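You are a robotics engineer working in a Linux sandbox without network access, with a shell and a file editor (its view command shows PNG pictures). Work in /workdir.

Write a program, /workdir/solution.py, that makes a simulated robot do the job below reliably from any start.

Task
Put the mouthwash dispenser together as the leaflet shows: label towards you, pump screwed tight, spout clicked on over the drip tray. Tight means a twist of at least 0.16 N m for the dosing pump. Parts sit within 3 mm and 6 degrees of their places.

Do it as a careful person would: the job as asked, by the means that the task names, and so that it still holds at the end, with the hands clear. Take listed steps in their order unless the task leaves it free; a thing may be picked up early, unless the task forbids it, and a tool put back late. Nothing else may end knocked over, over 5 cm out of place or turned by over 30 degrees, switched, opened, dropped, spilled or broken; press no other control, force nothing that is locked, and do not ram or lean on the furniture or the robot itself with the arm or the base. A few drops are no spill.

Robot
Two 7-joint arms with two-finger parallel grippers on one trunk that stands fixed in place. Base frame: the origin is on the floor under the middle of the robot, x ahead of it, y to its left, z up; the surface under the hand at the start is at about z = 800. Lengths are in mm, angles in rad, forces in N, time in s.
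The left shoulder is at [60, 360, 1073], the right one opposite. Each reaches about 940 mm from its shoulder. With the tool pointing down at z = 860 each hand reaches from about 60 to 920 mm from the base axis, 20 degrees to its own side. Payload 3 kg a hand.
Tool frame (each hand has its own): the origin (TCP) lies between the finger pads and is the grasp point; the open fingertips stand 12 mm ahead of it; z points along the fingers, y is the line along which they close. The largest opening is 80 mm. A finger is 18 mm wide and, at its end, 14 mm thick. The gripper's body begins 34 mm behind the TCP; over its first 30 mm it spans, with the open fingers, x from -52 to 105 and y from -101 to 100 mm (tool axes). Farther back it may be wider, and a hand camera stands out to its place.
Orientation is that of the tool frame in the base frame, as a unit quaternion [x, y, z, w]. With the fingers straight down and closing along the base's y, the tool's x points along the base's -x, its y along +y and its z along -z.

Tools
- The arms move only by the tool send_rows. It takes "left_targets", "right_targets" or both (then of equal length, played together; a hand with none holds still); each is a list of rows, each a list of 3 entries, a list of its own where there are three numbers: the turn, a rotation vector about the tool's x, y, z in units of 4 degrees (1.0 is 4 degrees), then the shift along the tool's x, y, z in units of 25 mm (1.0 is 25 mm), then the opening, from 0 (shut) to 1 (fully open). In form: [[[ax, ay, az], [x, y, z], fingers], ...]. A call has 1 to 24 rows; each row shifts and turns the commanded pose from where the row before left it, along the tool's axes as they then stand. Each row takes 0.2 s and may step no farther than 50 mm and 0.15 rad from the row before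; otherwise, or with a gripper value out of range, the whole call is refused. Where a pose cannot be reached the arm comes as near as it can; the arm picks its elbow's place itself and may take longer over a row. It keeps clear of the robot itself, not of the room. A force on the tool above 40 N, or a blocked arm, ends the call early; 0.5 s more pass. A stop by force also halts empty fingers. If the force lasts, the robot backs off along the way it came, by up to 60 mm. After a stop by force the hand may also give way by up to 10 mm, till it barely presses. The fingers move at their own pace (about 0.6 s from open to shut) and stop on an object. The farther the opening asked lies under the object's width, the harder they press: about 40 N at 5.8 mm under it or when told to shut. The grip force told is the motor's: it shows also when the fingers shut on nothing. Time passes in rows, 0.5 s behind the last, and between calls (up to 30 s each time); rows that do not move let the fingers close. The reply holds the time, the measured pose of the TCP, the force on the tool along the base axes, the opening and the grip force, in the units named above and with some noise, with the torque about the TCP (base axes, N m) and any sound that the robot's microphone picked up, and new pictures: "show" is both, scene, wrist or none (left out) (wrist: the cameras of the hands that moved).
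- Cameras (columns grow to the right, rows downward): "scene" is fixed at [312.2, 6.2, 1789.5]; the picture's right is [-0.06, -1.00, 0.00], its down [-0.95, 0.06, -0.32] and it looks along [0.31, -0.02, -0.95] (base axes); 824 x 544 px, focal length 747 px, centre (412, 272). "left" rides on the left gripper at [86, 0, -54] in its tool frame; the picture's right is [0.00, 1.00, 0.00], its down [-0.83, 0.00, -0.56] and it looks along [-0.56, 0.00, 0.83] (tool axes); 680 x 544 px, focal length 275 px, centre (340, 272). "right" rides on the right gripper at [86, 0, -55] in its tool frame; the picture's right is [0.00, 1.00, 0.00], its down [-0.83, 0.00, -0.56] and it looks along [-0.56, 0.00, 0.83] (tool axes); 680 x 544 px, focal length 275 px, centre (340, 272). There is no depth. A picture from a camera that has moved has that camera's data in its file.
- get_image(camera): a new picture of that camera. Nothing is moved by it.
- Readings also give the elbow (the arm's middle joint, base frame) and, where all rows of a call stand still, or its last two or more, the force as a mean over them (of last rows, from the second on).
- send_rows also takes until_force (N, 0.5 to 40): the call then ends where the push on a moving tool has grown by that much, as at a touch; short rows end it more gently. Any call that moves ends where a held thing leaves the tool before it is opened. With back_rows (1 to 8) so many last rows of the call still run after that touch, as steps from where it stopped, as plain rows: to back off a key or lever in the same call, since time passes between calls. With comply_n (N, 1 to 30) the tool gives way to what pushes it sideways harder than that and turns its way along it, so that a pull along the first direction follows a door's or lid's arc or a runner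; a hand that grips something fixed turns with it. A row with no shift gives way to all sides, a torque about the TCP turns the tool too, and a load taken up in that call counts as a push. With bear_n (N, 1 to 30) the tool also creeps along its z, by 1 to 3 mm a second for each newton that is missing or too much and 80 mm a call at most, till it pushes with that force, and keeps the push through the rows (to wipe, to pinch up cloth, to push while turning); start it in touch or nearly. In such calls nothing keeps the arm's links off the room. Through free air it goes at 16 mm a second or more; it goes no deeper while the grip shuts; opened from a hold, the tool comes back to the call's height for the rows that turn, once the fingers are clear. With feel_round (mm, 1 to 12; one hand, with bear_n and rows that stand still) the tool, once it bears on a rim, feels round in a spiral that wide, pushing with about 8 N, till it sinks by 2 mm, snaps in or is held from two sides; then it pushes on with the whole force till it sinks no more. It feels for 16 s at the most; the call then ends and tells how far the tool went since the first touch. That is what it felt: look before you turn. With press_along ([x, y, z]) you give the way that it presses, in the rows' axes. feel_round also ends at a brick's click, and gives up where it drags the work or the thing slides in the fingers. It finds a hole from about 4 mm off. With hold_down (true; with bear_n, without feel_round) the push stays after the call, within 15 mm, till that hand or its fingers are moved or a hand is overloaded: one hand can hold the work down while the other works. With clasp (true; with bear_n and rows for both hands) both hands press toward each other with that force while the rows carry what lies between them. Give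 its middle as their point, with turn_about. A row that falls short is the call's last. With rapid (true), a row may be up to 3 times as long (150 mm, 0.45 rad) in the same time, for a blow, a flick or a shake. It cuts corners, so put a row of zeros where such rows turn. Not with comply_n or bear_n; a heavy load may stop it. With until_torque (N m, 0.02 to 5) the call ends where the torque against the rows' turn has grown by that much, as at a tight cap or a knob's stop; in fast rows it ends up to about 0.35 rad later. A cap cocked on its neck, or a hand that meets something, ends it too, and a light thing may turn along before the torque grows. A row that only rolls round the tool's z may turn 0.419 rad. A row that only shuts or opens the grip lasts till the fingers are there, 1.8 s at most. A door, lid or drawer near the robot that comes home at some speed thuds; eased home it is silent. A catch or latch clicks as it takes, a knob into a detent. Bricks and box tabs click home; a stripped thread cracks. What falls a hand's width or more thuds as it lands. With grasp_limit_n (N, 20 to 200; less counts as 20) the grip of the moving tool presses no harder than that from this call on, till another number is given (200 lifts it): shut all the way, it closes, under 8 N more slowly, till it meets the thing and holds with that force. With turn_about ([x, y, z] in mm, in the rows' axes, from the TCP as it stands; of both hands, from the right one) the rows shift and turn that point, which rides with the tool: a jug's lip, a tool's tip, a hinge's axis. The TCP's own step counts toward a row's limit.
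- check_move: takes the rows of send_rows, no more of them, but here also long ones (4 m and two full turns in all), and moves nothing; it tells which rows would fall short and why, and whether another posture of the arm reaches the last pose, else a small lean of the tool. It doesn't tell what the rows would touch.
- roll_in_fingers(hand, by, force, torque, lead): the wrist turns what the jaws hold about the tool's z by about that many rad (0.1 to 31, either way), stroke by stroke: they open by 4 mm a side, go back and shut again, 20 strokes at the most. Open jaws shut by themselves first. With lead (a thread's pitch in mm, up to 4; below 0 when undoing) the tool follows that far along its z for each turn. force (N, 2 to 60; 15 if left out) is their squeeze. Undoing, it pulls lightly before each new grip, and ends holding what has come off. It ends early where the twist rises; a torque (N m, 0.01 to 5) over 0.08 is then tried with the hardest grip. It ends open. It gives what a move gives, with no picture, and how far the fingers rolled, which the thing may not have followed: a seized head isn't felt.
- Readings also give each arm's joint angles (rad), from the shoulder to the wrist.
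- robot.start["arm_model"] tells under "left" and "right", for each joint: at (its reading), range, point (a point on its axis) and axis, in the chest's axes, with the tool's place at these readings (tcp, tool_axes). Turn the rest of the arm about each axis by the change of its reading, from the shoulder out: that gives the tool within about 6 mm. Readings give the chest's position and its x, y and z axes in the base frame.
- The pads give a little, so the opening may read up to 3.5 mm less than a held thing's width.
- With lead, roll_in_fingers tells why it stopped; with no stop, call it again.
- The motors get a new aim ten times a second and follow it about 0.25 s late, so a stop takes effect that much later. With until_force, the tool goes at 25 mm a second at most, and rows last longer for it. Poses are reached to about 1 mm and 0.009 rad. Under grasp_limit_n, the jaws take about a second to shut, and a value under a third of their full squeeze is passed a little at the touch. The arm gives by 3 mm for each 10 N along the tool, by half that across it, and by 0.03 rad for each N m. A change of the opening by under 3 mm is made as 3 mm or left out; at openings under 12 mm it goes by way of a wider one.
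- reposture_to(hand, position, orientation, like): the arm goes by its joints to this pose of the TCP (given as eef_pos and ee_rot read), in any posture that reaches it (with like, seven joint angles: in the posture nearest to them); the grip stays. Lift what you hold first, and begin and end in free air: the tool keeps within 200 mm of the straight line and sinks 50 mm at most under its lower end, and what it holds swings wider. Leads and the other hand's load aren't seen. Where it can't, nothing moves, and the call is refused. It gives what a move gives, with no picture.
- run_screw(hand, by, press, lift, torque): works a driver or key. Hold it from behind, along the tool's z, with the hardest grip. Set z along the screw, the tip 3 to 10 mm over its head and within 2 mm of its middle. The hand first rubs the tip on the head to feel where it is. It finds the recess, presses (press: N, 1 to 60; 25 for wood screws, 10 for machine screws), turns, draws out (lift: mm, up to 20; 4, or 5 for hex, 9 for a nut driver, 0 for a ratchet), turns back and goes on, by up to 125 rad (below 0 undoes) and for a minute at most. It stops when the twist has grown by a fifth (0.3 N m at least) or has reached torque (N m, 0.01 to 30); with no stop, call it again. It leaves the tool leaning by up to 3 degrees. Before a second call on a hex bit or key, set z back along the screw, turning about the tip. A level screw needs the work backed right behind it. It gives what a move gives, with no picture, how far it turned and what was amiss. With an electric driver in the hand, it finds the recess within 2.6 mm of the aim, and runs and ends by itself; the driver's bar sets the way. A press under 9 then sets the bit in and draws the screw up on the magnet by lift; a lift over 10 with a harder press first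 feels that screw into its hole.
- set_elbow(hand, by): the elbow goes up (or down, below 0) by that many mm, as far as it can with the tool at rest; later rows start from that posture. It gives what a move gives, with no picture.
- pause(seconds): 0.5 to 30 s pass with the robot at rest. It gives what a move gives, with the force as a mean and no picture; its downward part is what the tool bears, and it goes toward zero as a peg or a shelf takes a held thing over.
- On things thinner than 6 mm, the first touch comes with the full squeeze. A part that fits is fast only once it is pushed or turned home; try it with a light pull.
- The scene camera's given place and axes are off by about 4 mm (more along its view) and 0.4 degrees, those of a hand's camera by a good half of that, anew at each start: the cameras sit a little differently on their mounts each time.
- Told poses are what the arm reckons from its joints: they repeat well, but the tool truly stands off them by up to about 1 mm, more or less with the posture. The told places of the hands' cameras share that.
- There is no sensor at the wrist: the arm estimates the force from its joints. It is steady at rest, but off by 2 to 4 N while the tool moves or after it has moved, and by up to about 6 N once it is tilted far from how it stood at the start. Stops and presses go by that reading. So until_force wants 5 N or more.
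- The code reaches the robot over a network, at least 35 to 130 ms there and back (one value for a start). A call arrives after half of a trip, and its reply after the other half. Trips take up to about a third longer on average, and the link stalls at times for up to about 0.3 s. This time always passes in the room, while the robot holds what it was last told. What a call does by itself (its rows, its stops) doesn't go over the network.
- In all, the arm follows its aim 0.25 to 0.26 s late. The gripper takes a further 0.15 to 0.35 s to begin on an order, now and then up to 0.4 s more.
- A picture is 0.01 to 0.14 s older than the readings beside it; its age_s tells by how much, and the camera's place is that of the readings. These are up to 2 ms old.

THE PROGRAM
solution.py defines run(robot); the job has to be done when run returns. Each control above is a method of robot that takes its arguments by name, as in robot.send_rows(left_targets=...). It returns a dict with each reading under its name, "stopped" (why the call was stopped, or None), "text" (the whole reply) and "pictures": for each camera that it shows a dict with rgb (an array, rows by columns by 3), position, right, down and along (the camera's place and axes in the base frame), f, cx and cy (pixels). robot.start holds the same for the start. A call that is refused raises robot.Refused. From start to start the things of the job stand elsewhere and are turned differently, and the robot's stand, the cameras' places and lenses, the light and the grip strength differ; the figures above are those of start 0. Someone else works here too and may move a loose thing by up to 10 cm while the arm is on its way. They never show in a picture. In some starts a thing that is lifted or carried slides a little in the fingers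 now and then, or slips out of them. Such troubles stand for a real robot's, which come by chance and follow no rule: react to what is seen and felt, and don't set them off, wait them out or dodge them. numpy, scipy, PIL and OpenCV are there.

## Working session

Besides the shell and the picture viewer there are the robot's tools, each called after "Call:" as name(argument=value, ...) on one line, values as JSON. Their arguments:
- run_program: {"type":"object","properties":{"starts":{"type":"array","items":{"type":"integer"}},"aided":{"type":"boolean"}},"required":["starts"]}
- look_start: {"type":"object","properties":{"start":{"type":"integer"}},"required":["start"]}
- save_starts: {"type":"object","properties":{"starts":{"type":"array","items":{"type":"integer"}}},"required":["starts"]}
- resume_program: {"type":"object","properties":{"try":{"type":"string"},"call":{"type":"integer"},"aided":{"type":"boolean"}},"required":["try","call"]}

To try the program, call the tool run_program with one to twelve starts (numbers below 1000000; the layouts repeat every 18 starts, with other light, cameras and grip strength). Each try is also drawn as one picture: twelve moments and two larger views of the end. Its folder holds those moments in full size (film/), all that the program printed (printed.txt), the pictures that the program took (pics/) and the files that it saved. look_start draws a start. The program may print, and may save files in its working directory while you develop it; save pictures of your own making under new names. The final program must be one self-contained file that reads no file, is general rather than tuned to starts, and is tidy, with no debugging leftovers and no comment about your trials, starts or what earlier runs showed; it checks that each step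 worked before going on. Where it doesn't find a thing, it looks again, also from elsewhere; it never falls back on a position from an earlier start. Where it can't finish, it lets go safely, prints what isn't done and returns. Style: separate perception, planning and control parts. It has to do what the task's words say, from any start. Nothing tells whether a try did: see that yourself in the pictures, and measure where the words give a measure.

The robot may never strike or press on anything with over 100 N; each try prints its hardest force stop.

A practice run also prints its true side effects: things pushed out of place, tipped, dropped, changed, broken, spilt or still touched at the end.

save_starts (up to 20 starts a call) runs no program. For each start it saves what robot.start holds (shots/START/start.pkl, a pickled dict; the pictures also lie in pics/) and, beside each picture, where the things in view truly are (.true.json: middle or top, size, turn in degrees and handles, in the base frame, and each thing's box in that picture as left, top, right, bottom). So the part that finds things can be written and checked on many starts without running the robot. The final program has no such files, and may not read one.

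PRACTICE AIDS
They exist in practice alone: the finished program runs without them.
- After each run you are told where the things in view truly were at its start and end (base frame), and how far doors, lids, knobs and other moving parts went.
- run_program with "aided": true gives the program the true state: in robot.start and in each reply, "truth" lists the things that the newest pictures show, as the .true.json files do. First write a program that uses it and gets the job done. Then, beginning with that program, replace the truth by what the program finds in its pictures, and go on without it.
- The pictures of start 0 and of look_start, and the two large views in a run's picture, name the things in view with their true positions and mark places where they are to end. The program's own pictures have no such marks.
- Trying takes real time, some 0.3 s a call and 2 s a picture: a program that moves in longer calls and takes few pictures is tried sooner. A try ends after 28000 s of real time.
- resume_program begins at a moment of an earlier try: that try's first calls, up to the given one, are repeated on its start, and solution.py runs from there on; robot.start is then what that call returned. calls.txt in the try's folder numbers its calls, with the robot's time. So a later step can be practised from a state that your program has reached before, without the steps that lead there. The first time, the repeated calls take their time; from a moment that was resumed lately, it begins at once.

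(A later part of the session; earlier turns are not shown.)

```bash
cd /workdir && ls && wc -l src/*.py dev/*.py && cat src/a_geometry.py
```

```text
dev
dump.py
pics
runs
shots
solution.py
src
start0
v
  235 src/a_geometry.py
  137 src/b_things.py
  316 src/c_vision.py
  247 src/e_planning.py
   50 dev/base0.py
   18 dev/camoff.py
   19 dev/colours.py
   41 dev/e1.py
    9 dev/e10.py
   52 dev/e2.py
   26 dev/e3.py
   19 dev/e4.py
   17 dev/e5.py
   16 dev/e6.py
   20 dev/e7.py
   15 dev/e8.py
   19 dev/e9.py
   16 dev/layouts.py
   24 dev/lib.py
   29 dev/m_hand.py
   46 dev/m_parts.py
   30 dev/m_parts2.py
   52 dev/m_parts3.py
   19 dev/m_stand.py
   96 dev/meas.py
   16 dev/mont.py
    9 dev/show.py
    7 dev/t_map.py
   42 dev/t_plan.py
   20 dev/t_stand.py
 1662 total
"""Assembles the mouthwash dispenser: tray, grate, bottle, pump and spout, in the leaflet's order.

Lengths are in mm, angles in rad, poses are 4x4 matrices in the base frame unless named otherwise.
"""
import itertools
from dataclasses import dataclass, field

import cv2
import numpy as np
from scipy.linalg import block_diag
from scipy.spatial.transform import Rotation

# ======================================================================================
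# Geometry
# ======================================================================================

X, Y, Z = np.eye(3)
DEG = np.pi / 180


def unit(v):
    v = np.asarray(v, float)
    return v / np.maximum(np.linalg.norm(v, axis=-1, keepdims=True), 1e-12)


def turn(vector):
    return cv2.Rodrigues(np.asarray(vector, float))[0]


def turn_vector(rot):
    return Rotation.from_matrix(rot).as_rotvec()


def turn_between(a, b):
    """The smallest rotation that takes direction a to direction b."""
    axis = np.cross(a, b)
    if np.linalg.norm(axis) < 1e-9:
        axis = np.cross(a, X if abs(a[0]) < 0.9 else Y)
    return turn(unit(axis) * angle_between(a, b))


def angle_between(a, b):
    return np.arccos(np.clip(np.dot(unit(a), unit(b)), -1, 1))


def wrap(angle, period=2 * np.pi):
    return (angle + period / 2) % period - period / 2


def pose(position=(0, 0, 0), rot=None):
    out = np.eye(4)
    out[:3, 3] = position
    if rot is not None:
        out[:3, :3] = rot
    return out


def upright(position, yaw=0.0):
    return pose(position, turn(Z * yaw))


def inverse(T):
    return pose(-T[:3, :3].T @ T[:3, 3], T[:3, :3].T)


def carry(T, points):
    return np.asarray(points, float) @ T[:3, :3].T + T[:3, 3]


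def shifted(T, by):
    return pose(T[:3, 3] + by, T[:3, :3])


def nudged(T, step, pivot=(0, 0, 0)):
    """T shifted by step[:3] and turned by step[3:] about its own point `pivot`."""
    centre = carry(T, pivot)
    rot = turn(step[3:6])
    return pose(centre + step[:3] + rot @ (T[:3, 3] - centre), rot @ T[:3, :3])


def blend(A, B, share):
    rot = A[:3, :3] @ turn(share * turn_vector(A[:3, :3].T @ B[:3, :3]))
    return pose(A[:3, 3] + share * (B[:3, 3] - A[:3, 3]), rot)


def apart(A, B):
    """Distance and angle between two poses."""
    cosine = (np.trace(A[:3, :3].T @ B[:3, :3]) - 1) / 2
    return np.linalg.norm(A[:3, 3] - B[:3, 3]), np.arccos(np.clip(cosine, -1, 1))


def yaw_of(T):
    return np.arctan2(T[1, 0] - T[0, 1], T[0, 0] + T[1, 1])


def tilt_of(T):
    return angle_between(T[:3, 2], Z)


def ring(half_x, half_y, z, radius=0.0, centre=(0, 0), steps=0):
    """A level rectangle, anticlockwise, each corner rounded in `steps` facets."""
    points = []
    for k, (sx, sy) in enumerate(((1, 1), (-1, 1), (-1, -1), (1, -1))):
        for a in (k + np.linspace(0, 1, steps + 1)) * np.pi / 2:
            points.append((centre[0] + sx * (half_x - radius) + radius * np.cos(a),
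                           centre[1] + sy * (half_y - radius) + radius * np.sin(a), z))
    return np.array(points)


def tower(profile, centre=(0, 0), steps=0):
    """A stack of square rings from (half width, height, corner radius) triples."""
    return np.array([ring(half, half, z, radius, centre, steps) for half, z, radius in profile])


def pillow(half_x, half_y, low, high, fillet, centre=(0, 0)):
    """A box with rounded edges."""
    slopes = np.linspace(0, np.pi / 2, 4)
    levels = [(low + fillet, a - np.pi / 2) for a in slopes] + [(high - fillet, a) for a in slopes]
    return np.array([ring(half_x - fillet * (1 - np.cos(a)), half_y - fillet * (1 - np.cos(a)),
                          z + fillet * np.sin(a), fillet * np.cos(a) + 0.01, centre, 3) for z, a in levels])


def block(low, high):
    half, centre = np.subtract(high, low) / 2, np.add(high, low) / 2
    return np.array([ring(half[0], half[1], z, centre=centre) for z in (low[2], high[2])])


def lathe(profile, centre=(0, 0), facets=24):
    a = np.arange(facets) * 2 * np.pi / facets
    return np.array([np.c_[centre[0] + r * np.cos(a), centre[1] + r * np.sin(a), np.full(facets, z)]
                     for r, z in profile])


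class Shape:
    """A surface made of stacks of rings: its triangles, and points along edges that may show."""

    def __init__(self, stacks, lines=(), pitch=2.0):
        triangles, edges = [], []
        for rings in stacks:
            lids = [np.broadcast_to(r.mean(0), r.shape)[None] for r in (rings[0], rings[-1])]
            rings = np.concatenate([lids[0], rings, lids[1]])
            after = np.roll(rings, -1, 1)
            a, b, c, d = rings[:-1], after[:-1], after[1:], rings[1:]
            normal = unit(np.cross(c - a, d - b))
            triangles += [np.stack(t, 2).reshape(-1, 3, 3) for t in ((a, b, c), (a, c, d))]
            edges.append(np.stack([a[1:], b[1:], normal[:-1], normal[1:]], 2).reshape(-1, 4, 3))
            edges.append(np.stack([a, d, np.roll(normal, 1, 1), normal], 2).reshape(-1, 4, 3))
        triangles, edges = np.concatenate(triangles), np.concatenate(edges)
        area = np.cross(triangles[:, 1] - triangles[:, 0], triangles[:, 2] - triangles[:, 0])
        self.triangles = triangles[np.linalg.norm(area, axis=1) > 1e-3]
        bend = np.sum(edges[:, 2] * edges[:, 3], 1)
        whole = np.linalg.norm(edges[:, 2:], axis=2).min(1) > 0.5
        keep = whole & (bend < 0.9999) & (np.linalg.norm(edges[:, 1] - edges[:, 0], axis=1) > 0.05)
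        drawn = np.array([(p, q, n, n) for p, q, n in lines], float).reshape(-1, 4, 3)
        edges = np.concatenate([edges[keep], drawn])
        crease = np.r_[bend[keep] < np.cos(40 * DEG), np.ones(len(drawn), bool)]
        length = np.linalg.norm(edges[:, 1] - edges[:, 0], axis=1)
        count = np.maximum(1, np.round(length / pitch)).astype(int)
        edge = np.repeat(np.arange(len(edges)), count)
        share = (np.arange(len(edge)) - (np.cumsum(count) - count)[edge] + 0.5) / count[edge]
        self.points = edges[edge, 0] + share[:, None] * (edges[edge, 1] - edges[edge, 0])
        self.tangents = unit(edges[edge, 1] - edges[edge, 0])
        self.normals = edges[edge, 2:]
        self.crease = crease[edge]
        self.lengths = (length / count)[edge]
        self.corners = np.unique(self.triangles.reshape(-1, 3).round(3), axis=0)
        self.middle = (self.corners.min(0) + self.corners.max(0)) / 2
        self.radius = np.linalg.norm(self.corners - self.middle, axis=1).max()

    def hides(self, eye, points, slack=0.4):
        """Which of the points lie behind this shape as seen from the eye (all in its frame)."""
        rays = points - eye
        reach = np.linalg.norm(rays, axis=1)
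        off_axis = np.linalg.norm(np.cross(rays, self.middle - eye), axis=1) / reach
        near = np.flatnonzero(off_axis < self.radius)
        corners = self.triangles - eye
        spans = np.cross(corners[:, [1, 2, 0]], corners[:, [2, 0, 1]])
        volume = np.sum(spans[:, 0] * corners[:, 0], 1)
        facing = volume < -1e-6
        spans = (spans[facing] / volume[facing, None, None]).astype(np.float32)
        a, b, c = (spans[:, k] @ rays[near].T.astype(np.float32) for k in range(3))
        inside = (np.minimum(np.minimum(a, b), c) > -1e-6) & (a + b + c > 1 + slack / reach[near])
        hidden = np.zeros(len(points), bool)
        hidden[near] = inside.any(0)
        return hidden

    def showing(self, eye):
        """Indices of the edge points that are outline or crease from the eye, and not hidden."""
        facing = np.einsum("nkj,nj->nk", self.normals, eye - self.points) > 0
        index = np.flatnonzero((facing[:, 0] != facing[:, 1]) | (self.crease & facing.any(1)))
        return index[~self.hides(eye, self.points[index])]


class Boxes:
    """Solid boxes for keeping clear; the arrays may have leading axes for many poses."""

    def __init__(self, centres, axes, halves):
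        self.centres, self.axes, self.halves = centres, axes, halves

    @classmethod
    def spanning(cls, *spans):
        low, high = np.array(spans, float).transpose(1, 0, 2)
        return cls((low + high) / 2, np.tile(np.eye(3), (len(low), 1, 1)), (high - low) / 2)

    @classmethod
    def cylinder(cls, radius, low, high, centre=(0, 0)):
        half = (radius, radius * np.tan(np.pi / 8), (high - low) / 2)
        axes = np.array([turn(Z * k * np.pi / 4) for k in range(4)])
        return cls(np.tile((*centre, (low + high) / 2), (4, 1)), axes, np.tile(half, (4, 1)))

    def __add__(self, other):
        return Boxes(np.concatenate([self.centres, other.centres], -2),
                     np.concatenate([self.axes, other.axes], -3), np.concatenate([self.halves, other.halves]))

    def at(self, T):
        rot = T[..., None, :3, :3]
        return Boxes((rot @ self.centres[..., None])[..., 0] + T[..., None, :3, 3], rot @ self.axes, self.halves)

    def gap(self, fixed, enough=25.0):
        """For each pose, a lower bound of the distance to the fixed boxes, `enough` at the most."""
        centres = self.centres.reshape(-1, len(self.halves), 3)
        axes = self.axes.reshape(-1, len(self.halves), 3, 3)
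        extent = (np.abs(axes) @ self.halves[..., None])[..., 0]
        fixed_extent = (np.abs(fixed.axes) @ fixed.halves[..., None])[..., 0]
        between = np.abs(centres[:, :, None] - fixed.centres) - extent[:, :, None] - fixed_extent
        n, i, j = np.nonzero(between.max(-1) < enough)
        own, other = axes[n, i].transpose(0, 2, 1), fixed.axes[j].transpose(0, 2, 1)
        crossed = unit(np.cross(own[:, :, None], other[:, None]).reshape(-1, 9, 3))
        ways = np.concatenate([own, other, crossed], 1)
        split = (np.abs(ways @ (fixed.centres[j] - centres[n, i])[..., None])
                 - np.abs(ways @ axes[n, i]) @ self.halves[i, :, None]
                 - np.abs(ways @ fixed.axes[j]) @ fixed.halves[j, :, None])
        gaps = np.full(len(centres), enough)
        np.minimum.at(gaps, n, split.max(axis=(1, 2), initial=-np.inf))
        return gaps
```

```bash
cd /workdir && cat src/b_things.py src/c_vision.py
```

```text
# ======================================================================================
# The things of the job, each in its own frame with z up as it stands in the dispenser
# ======================================================================================

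@dataclass(eq=False)
class Kind:
    name: str
    shape: Shape
    boxes: Boxes
    colour: str = "pale"                                  # teal, green, slate or pale
    rests: list = field(default_factory=lambda: [np.eye(3)])  # how it can lie, the usual way first
    symmetry: int = 1                                     # like positions about z; 0 if it is round
    lookalikes: list = field(default_factory=list)        # own poses that a fit may be taken in by
    slots: list = field(default_factory=list)             # openings that show from above


def socket(centre_y, inner, top):
    return tower([(inner + 4.1, 14, 0), (inner + 4.1, top, 0), (inner + 2, top, 0),
                  (inner, top - 2, 0), (inner, 14.01, 0)], (0, centre_y))


def walls(inner, outer, low, high, centre_y=0):
    spans = [((-outer, inner, low), (outer, outer, high)), ((-outer, -outer, low), (outer, -inner, high)),
             ((inner, -outer, low), (outer, outer, high)), ((-outer, -outer, low), (-inner, outer, high))]
    return Boxes.spanning(*spans).at(pose((0, centre_y, 0)))


def tipped(axis, degrees):
    return turn(axis * degrees * DEG)


BOARD_HALF, BOARD_TOP = np.array([135, 290]), 9
RAILS = [((-100, y - 3.8, BOARD_TOP), (-40, y + 3.8, 16)) for y in (-185, -155)]
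HOLDER_AT, PEG_AT = (48.5, -229), (80, -60.5)
HOLDER = Shape([lathe([(13, BOARD_TOP), (13, 115), (9.3, 115), (9.3, 20)], HOLDER_AT, 12)], pitch=4)
BOARD = Kind(
    "board",
    Shape([pillow(*BOARD_HALF, 0, BOARD_TOP, 1.5), *(block(*rail) for rail in RAILS),
           lathe([(13, BOARD_TOP), (13, 115), (9.3, 115), (9.3, 20)], HOLDER_AT),
           lathe([(7.8, BOARD_TOP), (7.8, 14), (3.6, 14), (3.6, 23)], PEG_AT, 12)], pitch=6),
    Boxes.spanning(((-135, -290, 0), (135, 290, BOARD_TOP)), *RAILS)
    + Boxes.cylinder(14, 0, 115, HOLDER_AT) + Boxes.cylinder(8, 0, 23, PEG_AT), colour="slate")

# Round the board: the table, the leaflet on its easel, the wall, and the zones where other things are kept.
LEAFLET_FOOT, LEAFLET_HALF = 146, 212
SURROUNDINGS = (
    Boxes.spanning(((-500, -900, -50), (400, 900, 0)), ((335, -900, 0), (400, 900, 900)),
                   ((140, 245, 0), (400, 420, 150)), ((-5, 420, 0), (160, 900, 100)),
                   ((160, 420, 0), (400, 900, 275)), ((210, -375, 0), (400, -245, 118)),
                   ((135, -900, 0), (400, -380, 72)))
    + Boxes.spanning(((0, -LEAFLET_HALF, 0), (200, LEAFLET_HALF, 330))).at(pose((LEAFLET_FOOT, 0, 0), tipped(Y, 35))))

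STAND_ON_BOARD = pose((-40, 0, BOARD_TOP))
STAND = Kind(
    "stand",
    Shape([pillow(42, 78, 0, 14, 3.5), socket(36, 26.7, 42), socket(-36, 28.7, 20)], pitch=4),
    Boxes.spanning(((-42, -78, 0), (42, 78, 14))) + walls(26.7, 30.8, 14, 42, 36) + walls(28.7, 32.8, 14, 20, -36))

POSTS = [(np.minimum(a, b), np.maximum(a, b)) for a, b in
         (((24.8 * x, 24.8 * y, 4), (18.2 * x, 18.2 * y, 15)) for x in (1, -1) for y in (1, -1))]
TRAY = Kind(
    "tray",
    Shape([tower([(26.9, 0, 0.1), (27.9, 1, 1), (27.9, 21, 1), (27.6, 21.7, 0.7), (26.9, 22, 0.1),
                  (25.3, 22, 0.01), (24.8, 21.5, 0.01), (24.8, 4, 0.01)], steps=2),
           *(block(*post) for post in POSTS)]),
    Boxes.spanning(((-28, -28, 0), (28, 28, 4)), *POSTS) + walls(24.8, 28, 0, 22),
    colour="teal", symmetry=4, rests=[np.eye(3), tipped(Y, 180), tipped(Y, 90)])

SLOTS = [np.array([(-17.8, y - 1.1, 2.8), (15.8, y - 1.1, 2.8), (15.8, y + 1.1, 2.8), (-17.8, y + 1.1, 2.8)])
         for y in range(-18, 19, 6)]
PLATE, TAB = ((-24.4, -24.4, 0), (24.4, 24.4, 2.8)), ((19.6, -12, 2.8), (22.2, 12, 22))
GRATE = Kind(
    "grate",
    Shape([block(*PLATE), block(*TAB)], [(slot[k - 1], slot[k], Z) for slot in SLOTS for k in range(4)]),
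    Boxes.spanning(PLATE, TAB),
    rests=[np.eye(3), tipped(Y, 156.5)], slots=SLOTS,
    lookalikes=[pose((0, 6, 0)), pose((0, -6, 0)), upright((-2, 0, 0), np.pi)])

LABEL = np.array([(-26, y, z) for y in np.linspace(-13, 13, 5) for z in np.linspace(48, 72, 5)])
BOTTLE = Kind(
    "bottle",
    Shape([tower([(24.4, 0, 5.5), (25.9, 2, 6.5), (25.9, 84, 6.5), (23.5, 89, 8), (13.6, 97, 13.3)], steps=4),
           lathe([(13.3, 96), (13.3, 113), (10.5, 113), (10.5, 97.1)])], pitch=3),
    Boxes.spanning(((-26, -26, 0), (26, 26, 88)), ((-19, -19, 88), (19, 19, 94))) + Boxes.cylinder(13.3, 94, 113),
    colour="green", symmetry=4, rests=[np.eye(3), tipped(Y, 90)])

PUMP = Kind(
    "pump",
    Shape([lathe([(2.6, 0), (2.6, 53.5), (8.1, 65.5), (8.1, 102), (15.2, 102), (15.2, 88), (17.7, 88),
                  (17.7, 105), (7, 105), (7, 114), (4, 114), (4, 124)], facets=20)]),
    Boxes.spanning(((-2.6, -2.6, 0), (2.6, 2.6, 54)), ((-7, -7, 54), (7, 7, 114)), ((-4, -4, 114), (4, 4, 124)))
    + Boxes.cylinder(17.5, 88, 105),
    symmetry=0, rests=[tipped(Y, 80.3), tipped(Y, 87), tipped(Y, 74)])

SPOUT = Kind(
    "spout",
    Shape([lathe([(8, 0), (8, 11), (15, 11), (15, 20.5), (13.5, 22)]), pillow(30, 5.1, 14, 20, 1.2, (40, 0)),
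           lathe([(2.6, 7), (2.6, 14.1)], (65, 0), 8)]),
    Boxes.spanning(((-7, -7, 0), (7, 7, 11)), ((12, -5, 14), (70, 5, 20)), ((62, -3, 7), (68, 3, 14)))
    + Boxes.cylinder(15, 11, 22),
    colour="teal", rests=[tipped(Y, 7), tipped(Y, 181), tipped(X, 58), tipped(X, -58)])

PARTS = [TRAY, GRATE, BOTTLE, PUMP, SPOUT]

# Each part's seat: what it sits on, and its place in the frame of that.
SEATS = {TRAY: (STAND, (0, -36, 14)), GRATE: (TRAY, (0, 0, 15)), BOTTLE: (STAND, (0, 36, 14)),
         PUMP: (BOTTLE, (0, 0, 11)), SPOUT: (PUMP, (0, 0, 114))}
THREAD_PITCH, THREAD_LENGTH = 3.0, 6.0

# The hand, in the tool frame. A finger is given as it stands when the hand is shut.
FULL_OPENING = 80.0
FINGER = Shape([np.array([ring(half, (outer - inner) / 2, z, centre=(0, (outer + inner) / 2)) for half, inner, outer, z
                          in ((12, 6, 29, -36), (10.5, 4, 17, -10), (10, -0.8, 16, -8), (10, -0.8, 15, 13))])])
PALM = Shape([block((-19, -104, -100), (19, 104, -33))], pitch=50)
FINGER_BOXES = Boxes.spanning(((-9, 0, -9), (9, 14.5, 12)), ((-10, 4, -20), (10, 21, -9)),
                              ((-11, 8, -34), (11, 27, -20)))
HAND_BOXES = Boxes.spanning(((-23, -103, -64), (23, 102, -34)), ((-32, -105, -150), (32, 102, -64)),
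                            ((-52, -17, -84), (-23, 17, -44)), ((74, -17, -82), (108, 17, -44)),
                            ((23, -8, -108), (80, 8, -66)), ((-46, -46, -260), (46, 46, -100)))


def finger_poses(opening):
    return [upright((0, opening / 2, 0)), upright((0, -opening / 2, 0), np.pi)]


def finger_boxes(opening):
    one, other = finger_poses(opening)
    return FINGER_BOXES.at(one) + FINGER_BOXES.at(other)


def resting(kind, rot, place, floor):
    """The pose of a thing so turned, with its middle over the place and its lowest point on the floor."""
    position = np.r_[place[:2], 0] - rot @ kind.shape.middle
    position[2] = floor - (kind.shape.corners @ rot[2]).min()
    return pose(position, rot)


# ======================================================================================
# Perception: fitting known shapes to the pictures of the hand cameras
# ======================================================================================

class Lens:
    """Where a hand's camera sits in the tool frame: as told, and as found by calibration."""

    def __init__(self, told):
        self.told = told
        self.mount = told


def camera_pose(picture):
    u, _, vt = np.linalg.svd(np.array([picture["right"], picture["down"], picture["along"]], float).T)
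    return pose(picture["position"], u @ vt)


def soft(value, low, high):
    return np.clip((value - low) / (high - low), 0, 1)


class View:
    """A hand camera's picture, with the tool pose and the opening at which it was taken."""

    def __init__(self, picture, tcp, opening, lens):
        self.lens, self.focal = lens, float(picture["f"])
        self.centre = np.array([picture["cx"], picture["cy"]]) - 0.5
        self.tool = pose(tcp, camera_pose(picture)[:3, :3] @ lens.told[:3, :3].T)
        self.covers = [(PALM, self.tool)] + [(FINGER, self.tool @ T) for T in finger_poses(opening)]
        self.rgb = np.asarray(picture["rgb"])[..., :3]
        self.size = np.array(self.rgb.shape[1::-1])
        level = np.log(cv2.GaussianBlur(self.rgb.astype(np.float32), (0, 0), 0.7) + 20)
        self.features = np.dstack([level.mean(2), level[..., 0] - level[..., 1], level[..., 2] - level[..., 1]])
        steps = np.linalg.norm(self.features[::4, 2:] - self.features[::4, :-2], axis=2) / 2
        self.faint = 0.012 + 1.5 * float(np.median(steps))

    @property
    def camera(self):
        return self.tool @ self.lens.mount

    def project(self, points):
        """Pixels and depths of points in the base frame."""
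        local = carry(inverse(self.camera), points)
        depth = local[..., 2]
        return local[..., :2] / np.maximum(depth, 1)[..., None] * self.focal + self.centre, depth

    def sees(self, points, covers=()):
        pixels, depth = self.project(points)
        seen = (depth > 20) & (pixels > 3).all(1) & (pixels < self.size - 4).all(1)
        for shape, T in [*self.covers, *covers]:
            local = inverse(T)
            seen[seen] = ~shape.hides(carry(local, self.camera[:3, 3]), carry(local, points[seen]))
        return seen

    def colour_map(self, colour):
        """How much each pixel looks like a teal, green, slate or pale thing."""
        light, red, blue = cv2.split(self.features)
        if colour == "teal":
            return soft(-red, 0.3, 0.55) * soft(blue, -0.04, 0.04)
        if colour == "green":
            return soft(-red, 0.15, 0.35) * soft(-blue, -0.02, 0.08)
        if colour == "slate":
            return soft(blue - red, 0.0, 0.28)
        return light - 2 * np.maximum(-red - 0.2, 0)

    def edges(self, shape, T, covers=()):
        """The edge points of a shape that this view should show."""
        index = shape.showing(carry(inverse(T), self.camera[:3, 3]))
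        points = carry(T, shape.points[index])
        seen = self.sees(points, covers)
        index, points = index[seen], points[seen]
        pixels = self.project(points)[0]
        along = (self.project(points + 0.1 * shape.tangents[index] @ T[:3, :3].T)[0] - pixels) * 10
        lengths = np.linalg.norm(along, axis=1) * shape.lengths[index]
        return Edges(points, pixels, unit(along) @ np.array([[0, 1], [-1, 0]]), lengths)

    def match(self, edges, spread):
        """Offset to the likeliest picture edge across each model edge, and that edge's strength from 0 to 1."""
        if not len(edges.points):
            return np.zeros(0), np.zeros(0)
        reach = np.ceil(2 * spread + 2)
        offsets = np.arange(-reach, reach + 0.1, 0.5)
        line = edges.pixels[:, None] + offsets[:, None] * edges.normals[:, None]
        along = edges.normals[:, None, ::-1] * (1.5, -1.5)
        left, middle, right = (cv2.remap(self.features, (line + k * along).astype(np.float32), None, cv2.INTER_CUBIC,
                                         borderMode=cv2.BORDER_REPLICATE) for k in (-1, 0, 1))
        profile = (left + middle + right) / 3
        slope = np.linalg.norm(profile[:, 2:] - profile[:, :-2], axis=2)
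        askew = np.linalg.norm(right - left, axis=2)[:, 2:-2] / 3
        before, peak, after, offsets = slope[:, :-2], slope[:, 1:-1], slope[:, 2:], offsets[2:-2]
        strength = peak ** 2 / (peak ** 2 + self.faint ** 2 + 4 * askew ** 2) * ((peak >= before) & (peak > after))
        rows = np.arange(len(peak))
        best = np.argmax(strength * np.sqrt(peak) * np.exp(-offsets ** 2 / (2 * spread ** 2)), axis=1)
        before, peak, after = before[rows, best], peak[rows, best], after[rows, best]
        fine = 0.5 * (before - after) / np.minimum(before - 2 * peak + after, -1e-9)
        return offsets[best] + 0.5 * np.clip(fine, -0.5, 0.5), strength[rows, best]

    def colour_agreement(self, kind, T, covers):
        """Overlap between a coloured thing's silhouette and the pixels of its colour, from 0 to 1."""
        triangles, depth = self.project(carry(T, kind.shape.triangles))
        low = np.clip(triangles.min(axis=(0, 1)) - 8, 0, self.size - 1).astype(int)
        high = np.clip(triangles.max(axis=(0, 1)) + 8, low + 1, self.size).astype(int)
        silhouette = np.zeros((high - low)[::-1], np.uint8)
        for corners in np.round((triangles[depth.min(1) > 10] - low) * 8).astype(np.int32):
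            cv2.fillConvexPoly(silhouette, corners, 1, shift=3)
        near = cv2.dilate(silhouette, np.ones((13, 13), np.uint8))
        rows, columns = (k[::3] for k in np.nonzero(near))
        rays = np.c_[(np.c_[columns, rows] + low - self.centre) / self.focal, np.ones(len(rows))]
        seen = self.sees(carry(self.camera, rays * self.project(carry(T, kind.shape.middle))[1]), covers)
        inside = silhouette[rows, columns][seen]
        found = self.colour_map(kind.colour)[rows + low[1], columns + low[0]][seen]
        return np.sum(inside * found) / max(np.sum(np.maximum(inside, found)), 1)


@dataclass
class Edges:
    points: np.ndarray
    pixels: np.ndarray
    normals: np.ndarray
    lengths: np.ndarray


class Body:
    """A shape to be fitted: its pose, how far it may be off (mm, rad; in the given axes) and what hides it."""

    def __init__(self, shape, T, leeway, covers=(), axes=np.eye(3)):
        self.shape, self.pose, self.covers = shape, T, covers
        both = np.kron(np.eye(2), axes)
        self.stiffness = both @ np.diag(np.asarray(leeway, float) ** -2) @ both.T


def pixel_rates(view, edges):
    """How fast each edge point moves across its edge in the picture as it moves in the base frame."""
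    local = carry(inverse(view.camera), edges.points)
    slant = -np.sum(edges.normals * local[:, :2], 1) / local[:, 2]
    return np.c_[edges.normals, slant] * (view.focal / local[:, 2:]) @ view.camera[:3, :3].T


def fit(bodies, views, spreads=(3, 2, 1.5, 1, 1), lenses=()):
    """Moves the bodies, and the lenses if any, till the model edges lie on the pictures' edges."""
    stiffness = block_diag(*(b.stiffness for b in bodies), *(LENS_STIFFNESS for _ in lenses))
    moved = np.zeros(len(stiffness))
    for spread in spreads:
        rates, misses, weights = [], [], []
        for (k, body), view in itertools.product(enumerate(bodies), views):
            edges = view.edges(body.shape, body.pose, body.covers)
            miss, strength = view.match(edges, spread)
            shift = pixel_rates(view, edges)
            rate = np.zeros((len(miss), len(moved) // 6, 6))
            rate[:, k] = np.c_[shift, np.cross(edges.points - carry(body.pose, body.shape.middle), shift)]
            if view.lens in lenses:
                swing, axes = np.cross(edges.points - view.camera[:3, 3], shift), view.tool[:3, :3]
                rate[:, len(bodies) + lenses.index(view.lens)] = -np.c_[shift @ axes, swing @ axes]
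            rates.append(rate.reshape(-1, len(moved)))
            misses.append(miss)
            weights.append(0.3 * strength * np.minimum(edges.lengths / 4, 1))
        rates, misses, weights = np.concatenate(rates), np.concatenate(misses), np.concatenate(weights)
        step = np.zeros(len(moved))
        for _ in range(5):
            trusted = rates.T * (weights / (1 + ((misses - rates @ step) / (0.7 * spread)) ** 2) ** 2)
            step = np.linalg.solve(trusted @ rates + stiffness, trusted @ misses - stiffness @ moved)
        moved += step
        for body, own in zip(bodies, step.reshape(-1, 6)):
            body.pose = nudged(body.pose, own, body.shape.middle)
        for lens, own in zip(lenses, step.reshape(-1, 6)[len(bodies):]):
            lens.mount = nudged(lens.mount, own)


LENS_STIFFNESS = np.diag(np.array([3, 3, 3, 0.006, 0.006, 0.006]) ** -2)


def agreement(kind, T, views, covers=()):
    """How well the pictures bear out a pose, from 0 to 1; None if they would show too little of the thing."""
    scores, weights = [], []
    for view in views:
        edges = view.edges(kind.shape, T, covers)
        if edges.lengths.sum() < 60:
            continue
        miss, strength = view.match(edges, 1.0)
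        score = np.average(strength * np.exp(-(miss / 1.3) ** 2), weights=edges.lengths)
        if kind.colour in ("teal", "green"):
            score = np.sqrt(score * view.colour_agreement(kind, T, covers))
        scores.append(score)
        weights.append(edges.lengths.sum())
    return np.average(scores, weights=weights) if scores else None


class EdgeMap:
    """Edge strength by direction round a point of the room, at about one pixel for each `grain` mm."""

    DIRECTIONS = 8

    def __init__(self, view, centre, radius, grain):
        pixel, depth = view.project(centre)
        native = view.focal / max(depth, 40)
        self.view, self.scale = view, min(1.0, 1 / (native * grain))
        self.low = np.clip(pixel - 2 * radius * native, 0, view.size - 40).astype(int)
        high = np.clip(pixel + 2 * radius * native, self.low + 40, view.size).astype(int)
        patch = cv2.resize(view.features[self.low[1]:high[1], self.low[0]:high[0]], None,
                           fx=self.scale, fy=self.scale, interpolation=cv2.INTER_AREA)
        gx, gy = (cv2.Sobel(patch, -1, k, 1 - k, scale=1 / 8) for k in (1, 0))
        xx, yy, xy = np.sum(gx * gx, 2), np.sum(gy * gy, 2), np.sum(gx * gy, 2)
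        energy = xx + yy + 1e-9
        strength = energy / (energy + (2 * view.faint) ** 2)
        maps = []
        for angle in np.arange(self.DIRECTIONS) * 2 * np.pi / self.DIRECTIONS:
            aligned = np.maximum(((xx - yy) * np.cos(angle) + 2 * xy * np.sin(angle)) / energy, 0)
            response = (strength * aligned ** 2).astype(np.float32)
            maps.append(np.pad(0.6 * cv2.dilate(response, None) + 0.4 * response, 1))
        self.maps = np.array(maps)

    def score(self, edges, shifts):
        """For each shift of the edges: the edge length found in the picture, and the length looked for."""
        every = slice(None, None, len(edges.points) // 150 + 1)
        pixels = self.view.project(edges.points[every] + shifts[:, None])[0]
        cells = np.clip((pixels - self.low + 0.5) * self.scale + 1, 0, np.array(self.maps.shape[:0:-1]) - 1).astype(int)
        slant = np.arctan2(edges.normals[every, 1], edges.normals[every, 0])
        direction = np.round(slant / np.pi * self.DIRECTIONS).astype(int) % self.DIRECTIONS
        return self.maps[direction, cells[..., 1], cells[..., 0]] @ edges.lengths[every], edges.lengths[every].sum()


def search(shape, poses, shifts, views, covers=(), grain=1.0, count=3):
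    """Of all the poses under all the shifts, the few distinct ones whose edges the pictures show best."""
    centre = np.mean([carry(T, shape.middle) for T in poses], axis=0)
    maps = [EdgeMap(view, centre, shape.radius + np.abs(shifts).max(), grain) for view in views]
    scores = []
    for T in poses:
        found, sought = zip(*(m.score(m.view.edges(shape, T, covers), shifts) for m in maps))
        scores.append(np.sum(found, axis=0) / (np.sum(sought) + 20))
    scores, best = np.array(scores), []
    for flat in np.argsort(-scores, axis=None)[:400]:
        k, j = np.unravel_index(flat, scores.shape)
        T = shifted(poses[k], shifts[j])
        if all(np.abs(carry(T, shape.corners) - carry(other, shape.corners)).max() > 10 * grain for other in best):
            best.append(T)
        if len(best) == count:
            break
    return best


def grid(reach, step, axes=(X, Y)):
    steps = np.arange(-(reach // step), reach // step + 1) * step
    return np.array([a * axes[0] + b * axes[1] for a in steps for b in steps])


def best_fit(kind, guesses, views, leeway, covers=(), axes=np.eye(3)):
    """Fits each guess, then the best one's lookalikes; gives the best pose and its agreement."""
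    def settle(T):
        body = Body(kind.shape, T, leeway, covers, axes)
        fit([body], views)
        return body.pose, agreement(kind, body.pose, views, covers) or 0.0

    best = max(map(settle, guesses), key=lambda result: result[1])
    for _ in range(2 if kind.lookalikes else 0):
        rival = max((settle(best[0] @ T) for T in kind.lookalikes), key=lambda result: result[1])
        if rival[1] <= best[1] + 0.005:
            break
        best = rival
    return best


def footprint(kind, cell):
    """A thing seen from straight above as a filter: positive on it, negative round it and in its slots."""
    margin = int(np.ceil(10 / cell)) + 2
    half = int(kind.shape.radius / cell) + margin + 1
    image = np.zeros((2 * half + 1,) * 2, np.float32)
    for polygons, value in ((kind.shape.triangles, 1), (kind.slots, 0)):
        for corners in polygons:
            flat = (corners - kind.shape.middle) @ kind.rests[0][:2].T / cell + half
            cv2.fillConvexPoly(image, np.round(flat * 16).astype(np.int32), value, shift=4)
    if kind.slots:
        support = np.zeros_like(image)
        support[half - int(21 / cell):half + int(22 / cell), half - int(17 / cell):half + int(16 / cell)] = 1
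    else:
        support = cv2.dilate(image, cv2.getStructuringElement(cv2.MORPH_ELLIPSE, (2 * margin + 1,) * 2))
    around = support * (1 - image)
    return image * support / np.sum(image * support) - around / np.sum(around)


def level_grid(centre, half, cell, height):
    xs, ys = (np.arange(c - h, c + h, cell) for c, h in zip(centre, half))
    return np.stack([*np.meshgrid(xs, ys), np.full((len(ys), len(xs)), height)], -1)


def from_above(view, colour, ground):
    """A view's colour map laid onto a level grid, and how well the view shows each cell."""
    pixels, depth = view.project(ground)
    coarse = cv2.resize(ground, (80, 80))
    seen = cv2.erode(view.sees(coarse.reshape(-1, 3)).reshape(80, 80).astype(np.float32), None)
    seen = cv2.resize(seen, depth.shape[::-1]) * np.minimum(1, 300 / np.maximum(depth, 1)) ** 2
    return cv2.remap(view.colour_map(colour), pixels.astype(np.float32), None, cv2.INTER_LINEAR,
                     borderMode=cv2.BORDER_REPLICATE), seen.astype(np.float32)


def likeness(kind, flat, cell, yaws):
    """For each cell of a map from above: how well the thing's footprint fits there, and at which yaw."""
    kernel = footprint(kind, cell)
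    hub = ((len(kernel) - 1) / 2,) * 2
    best, best_yaw = np.zeros_like(flat), np.zeros_like(flat)
    for yaw in yaws:
        turned = cv2.warpAffine(kernel, cv2.getRotationMatrix2D(hub, -yaw / DEG, 1), kernel.shape)
        response = cv2.filter2D(flat, -1, turned - turned.mean(), borderType=cv2.BORDER_REPLICATE)
        best_yaw[response > best] = yaw
        best = np.maximum(best, response)
    return best, best_yaw


def peaks(response, ground, count):
    """The cells of the highest separate peaks."""
    response, found = response.copy(), []
    while len(found) < count and response.max() > 0.01:
        found.append(np.unravel_index(np.argmax(response), response.shape))
        response[np.linalg.norm(ground - ground[found[-1]], axis=2) < 35] = 0
    return found
```

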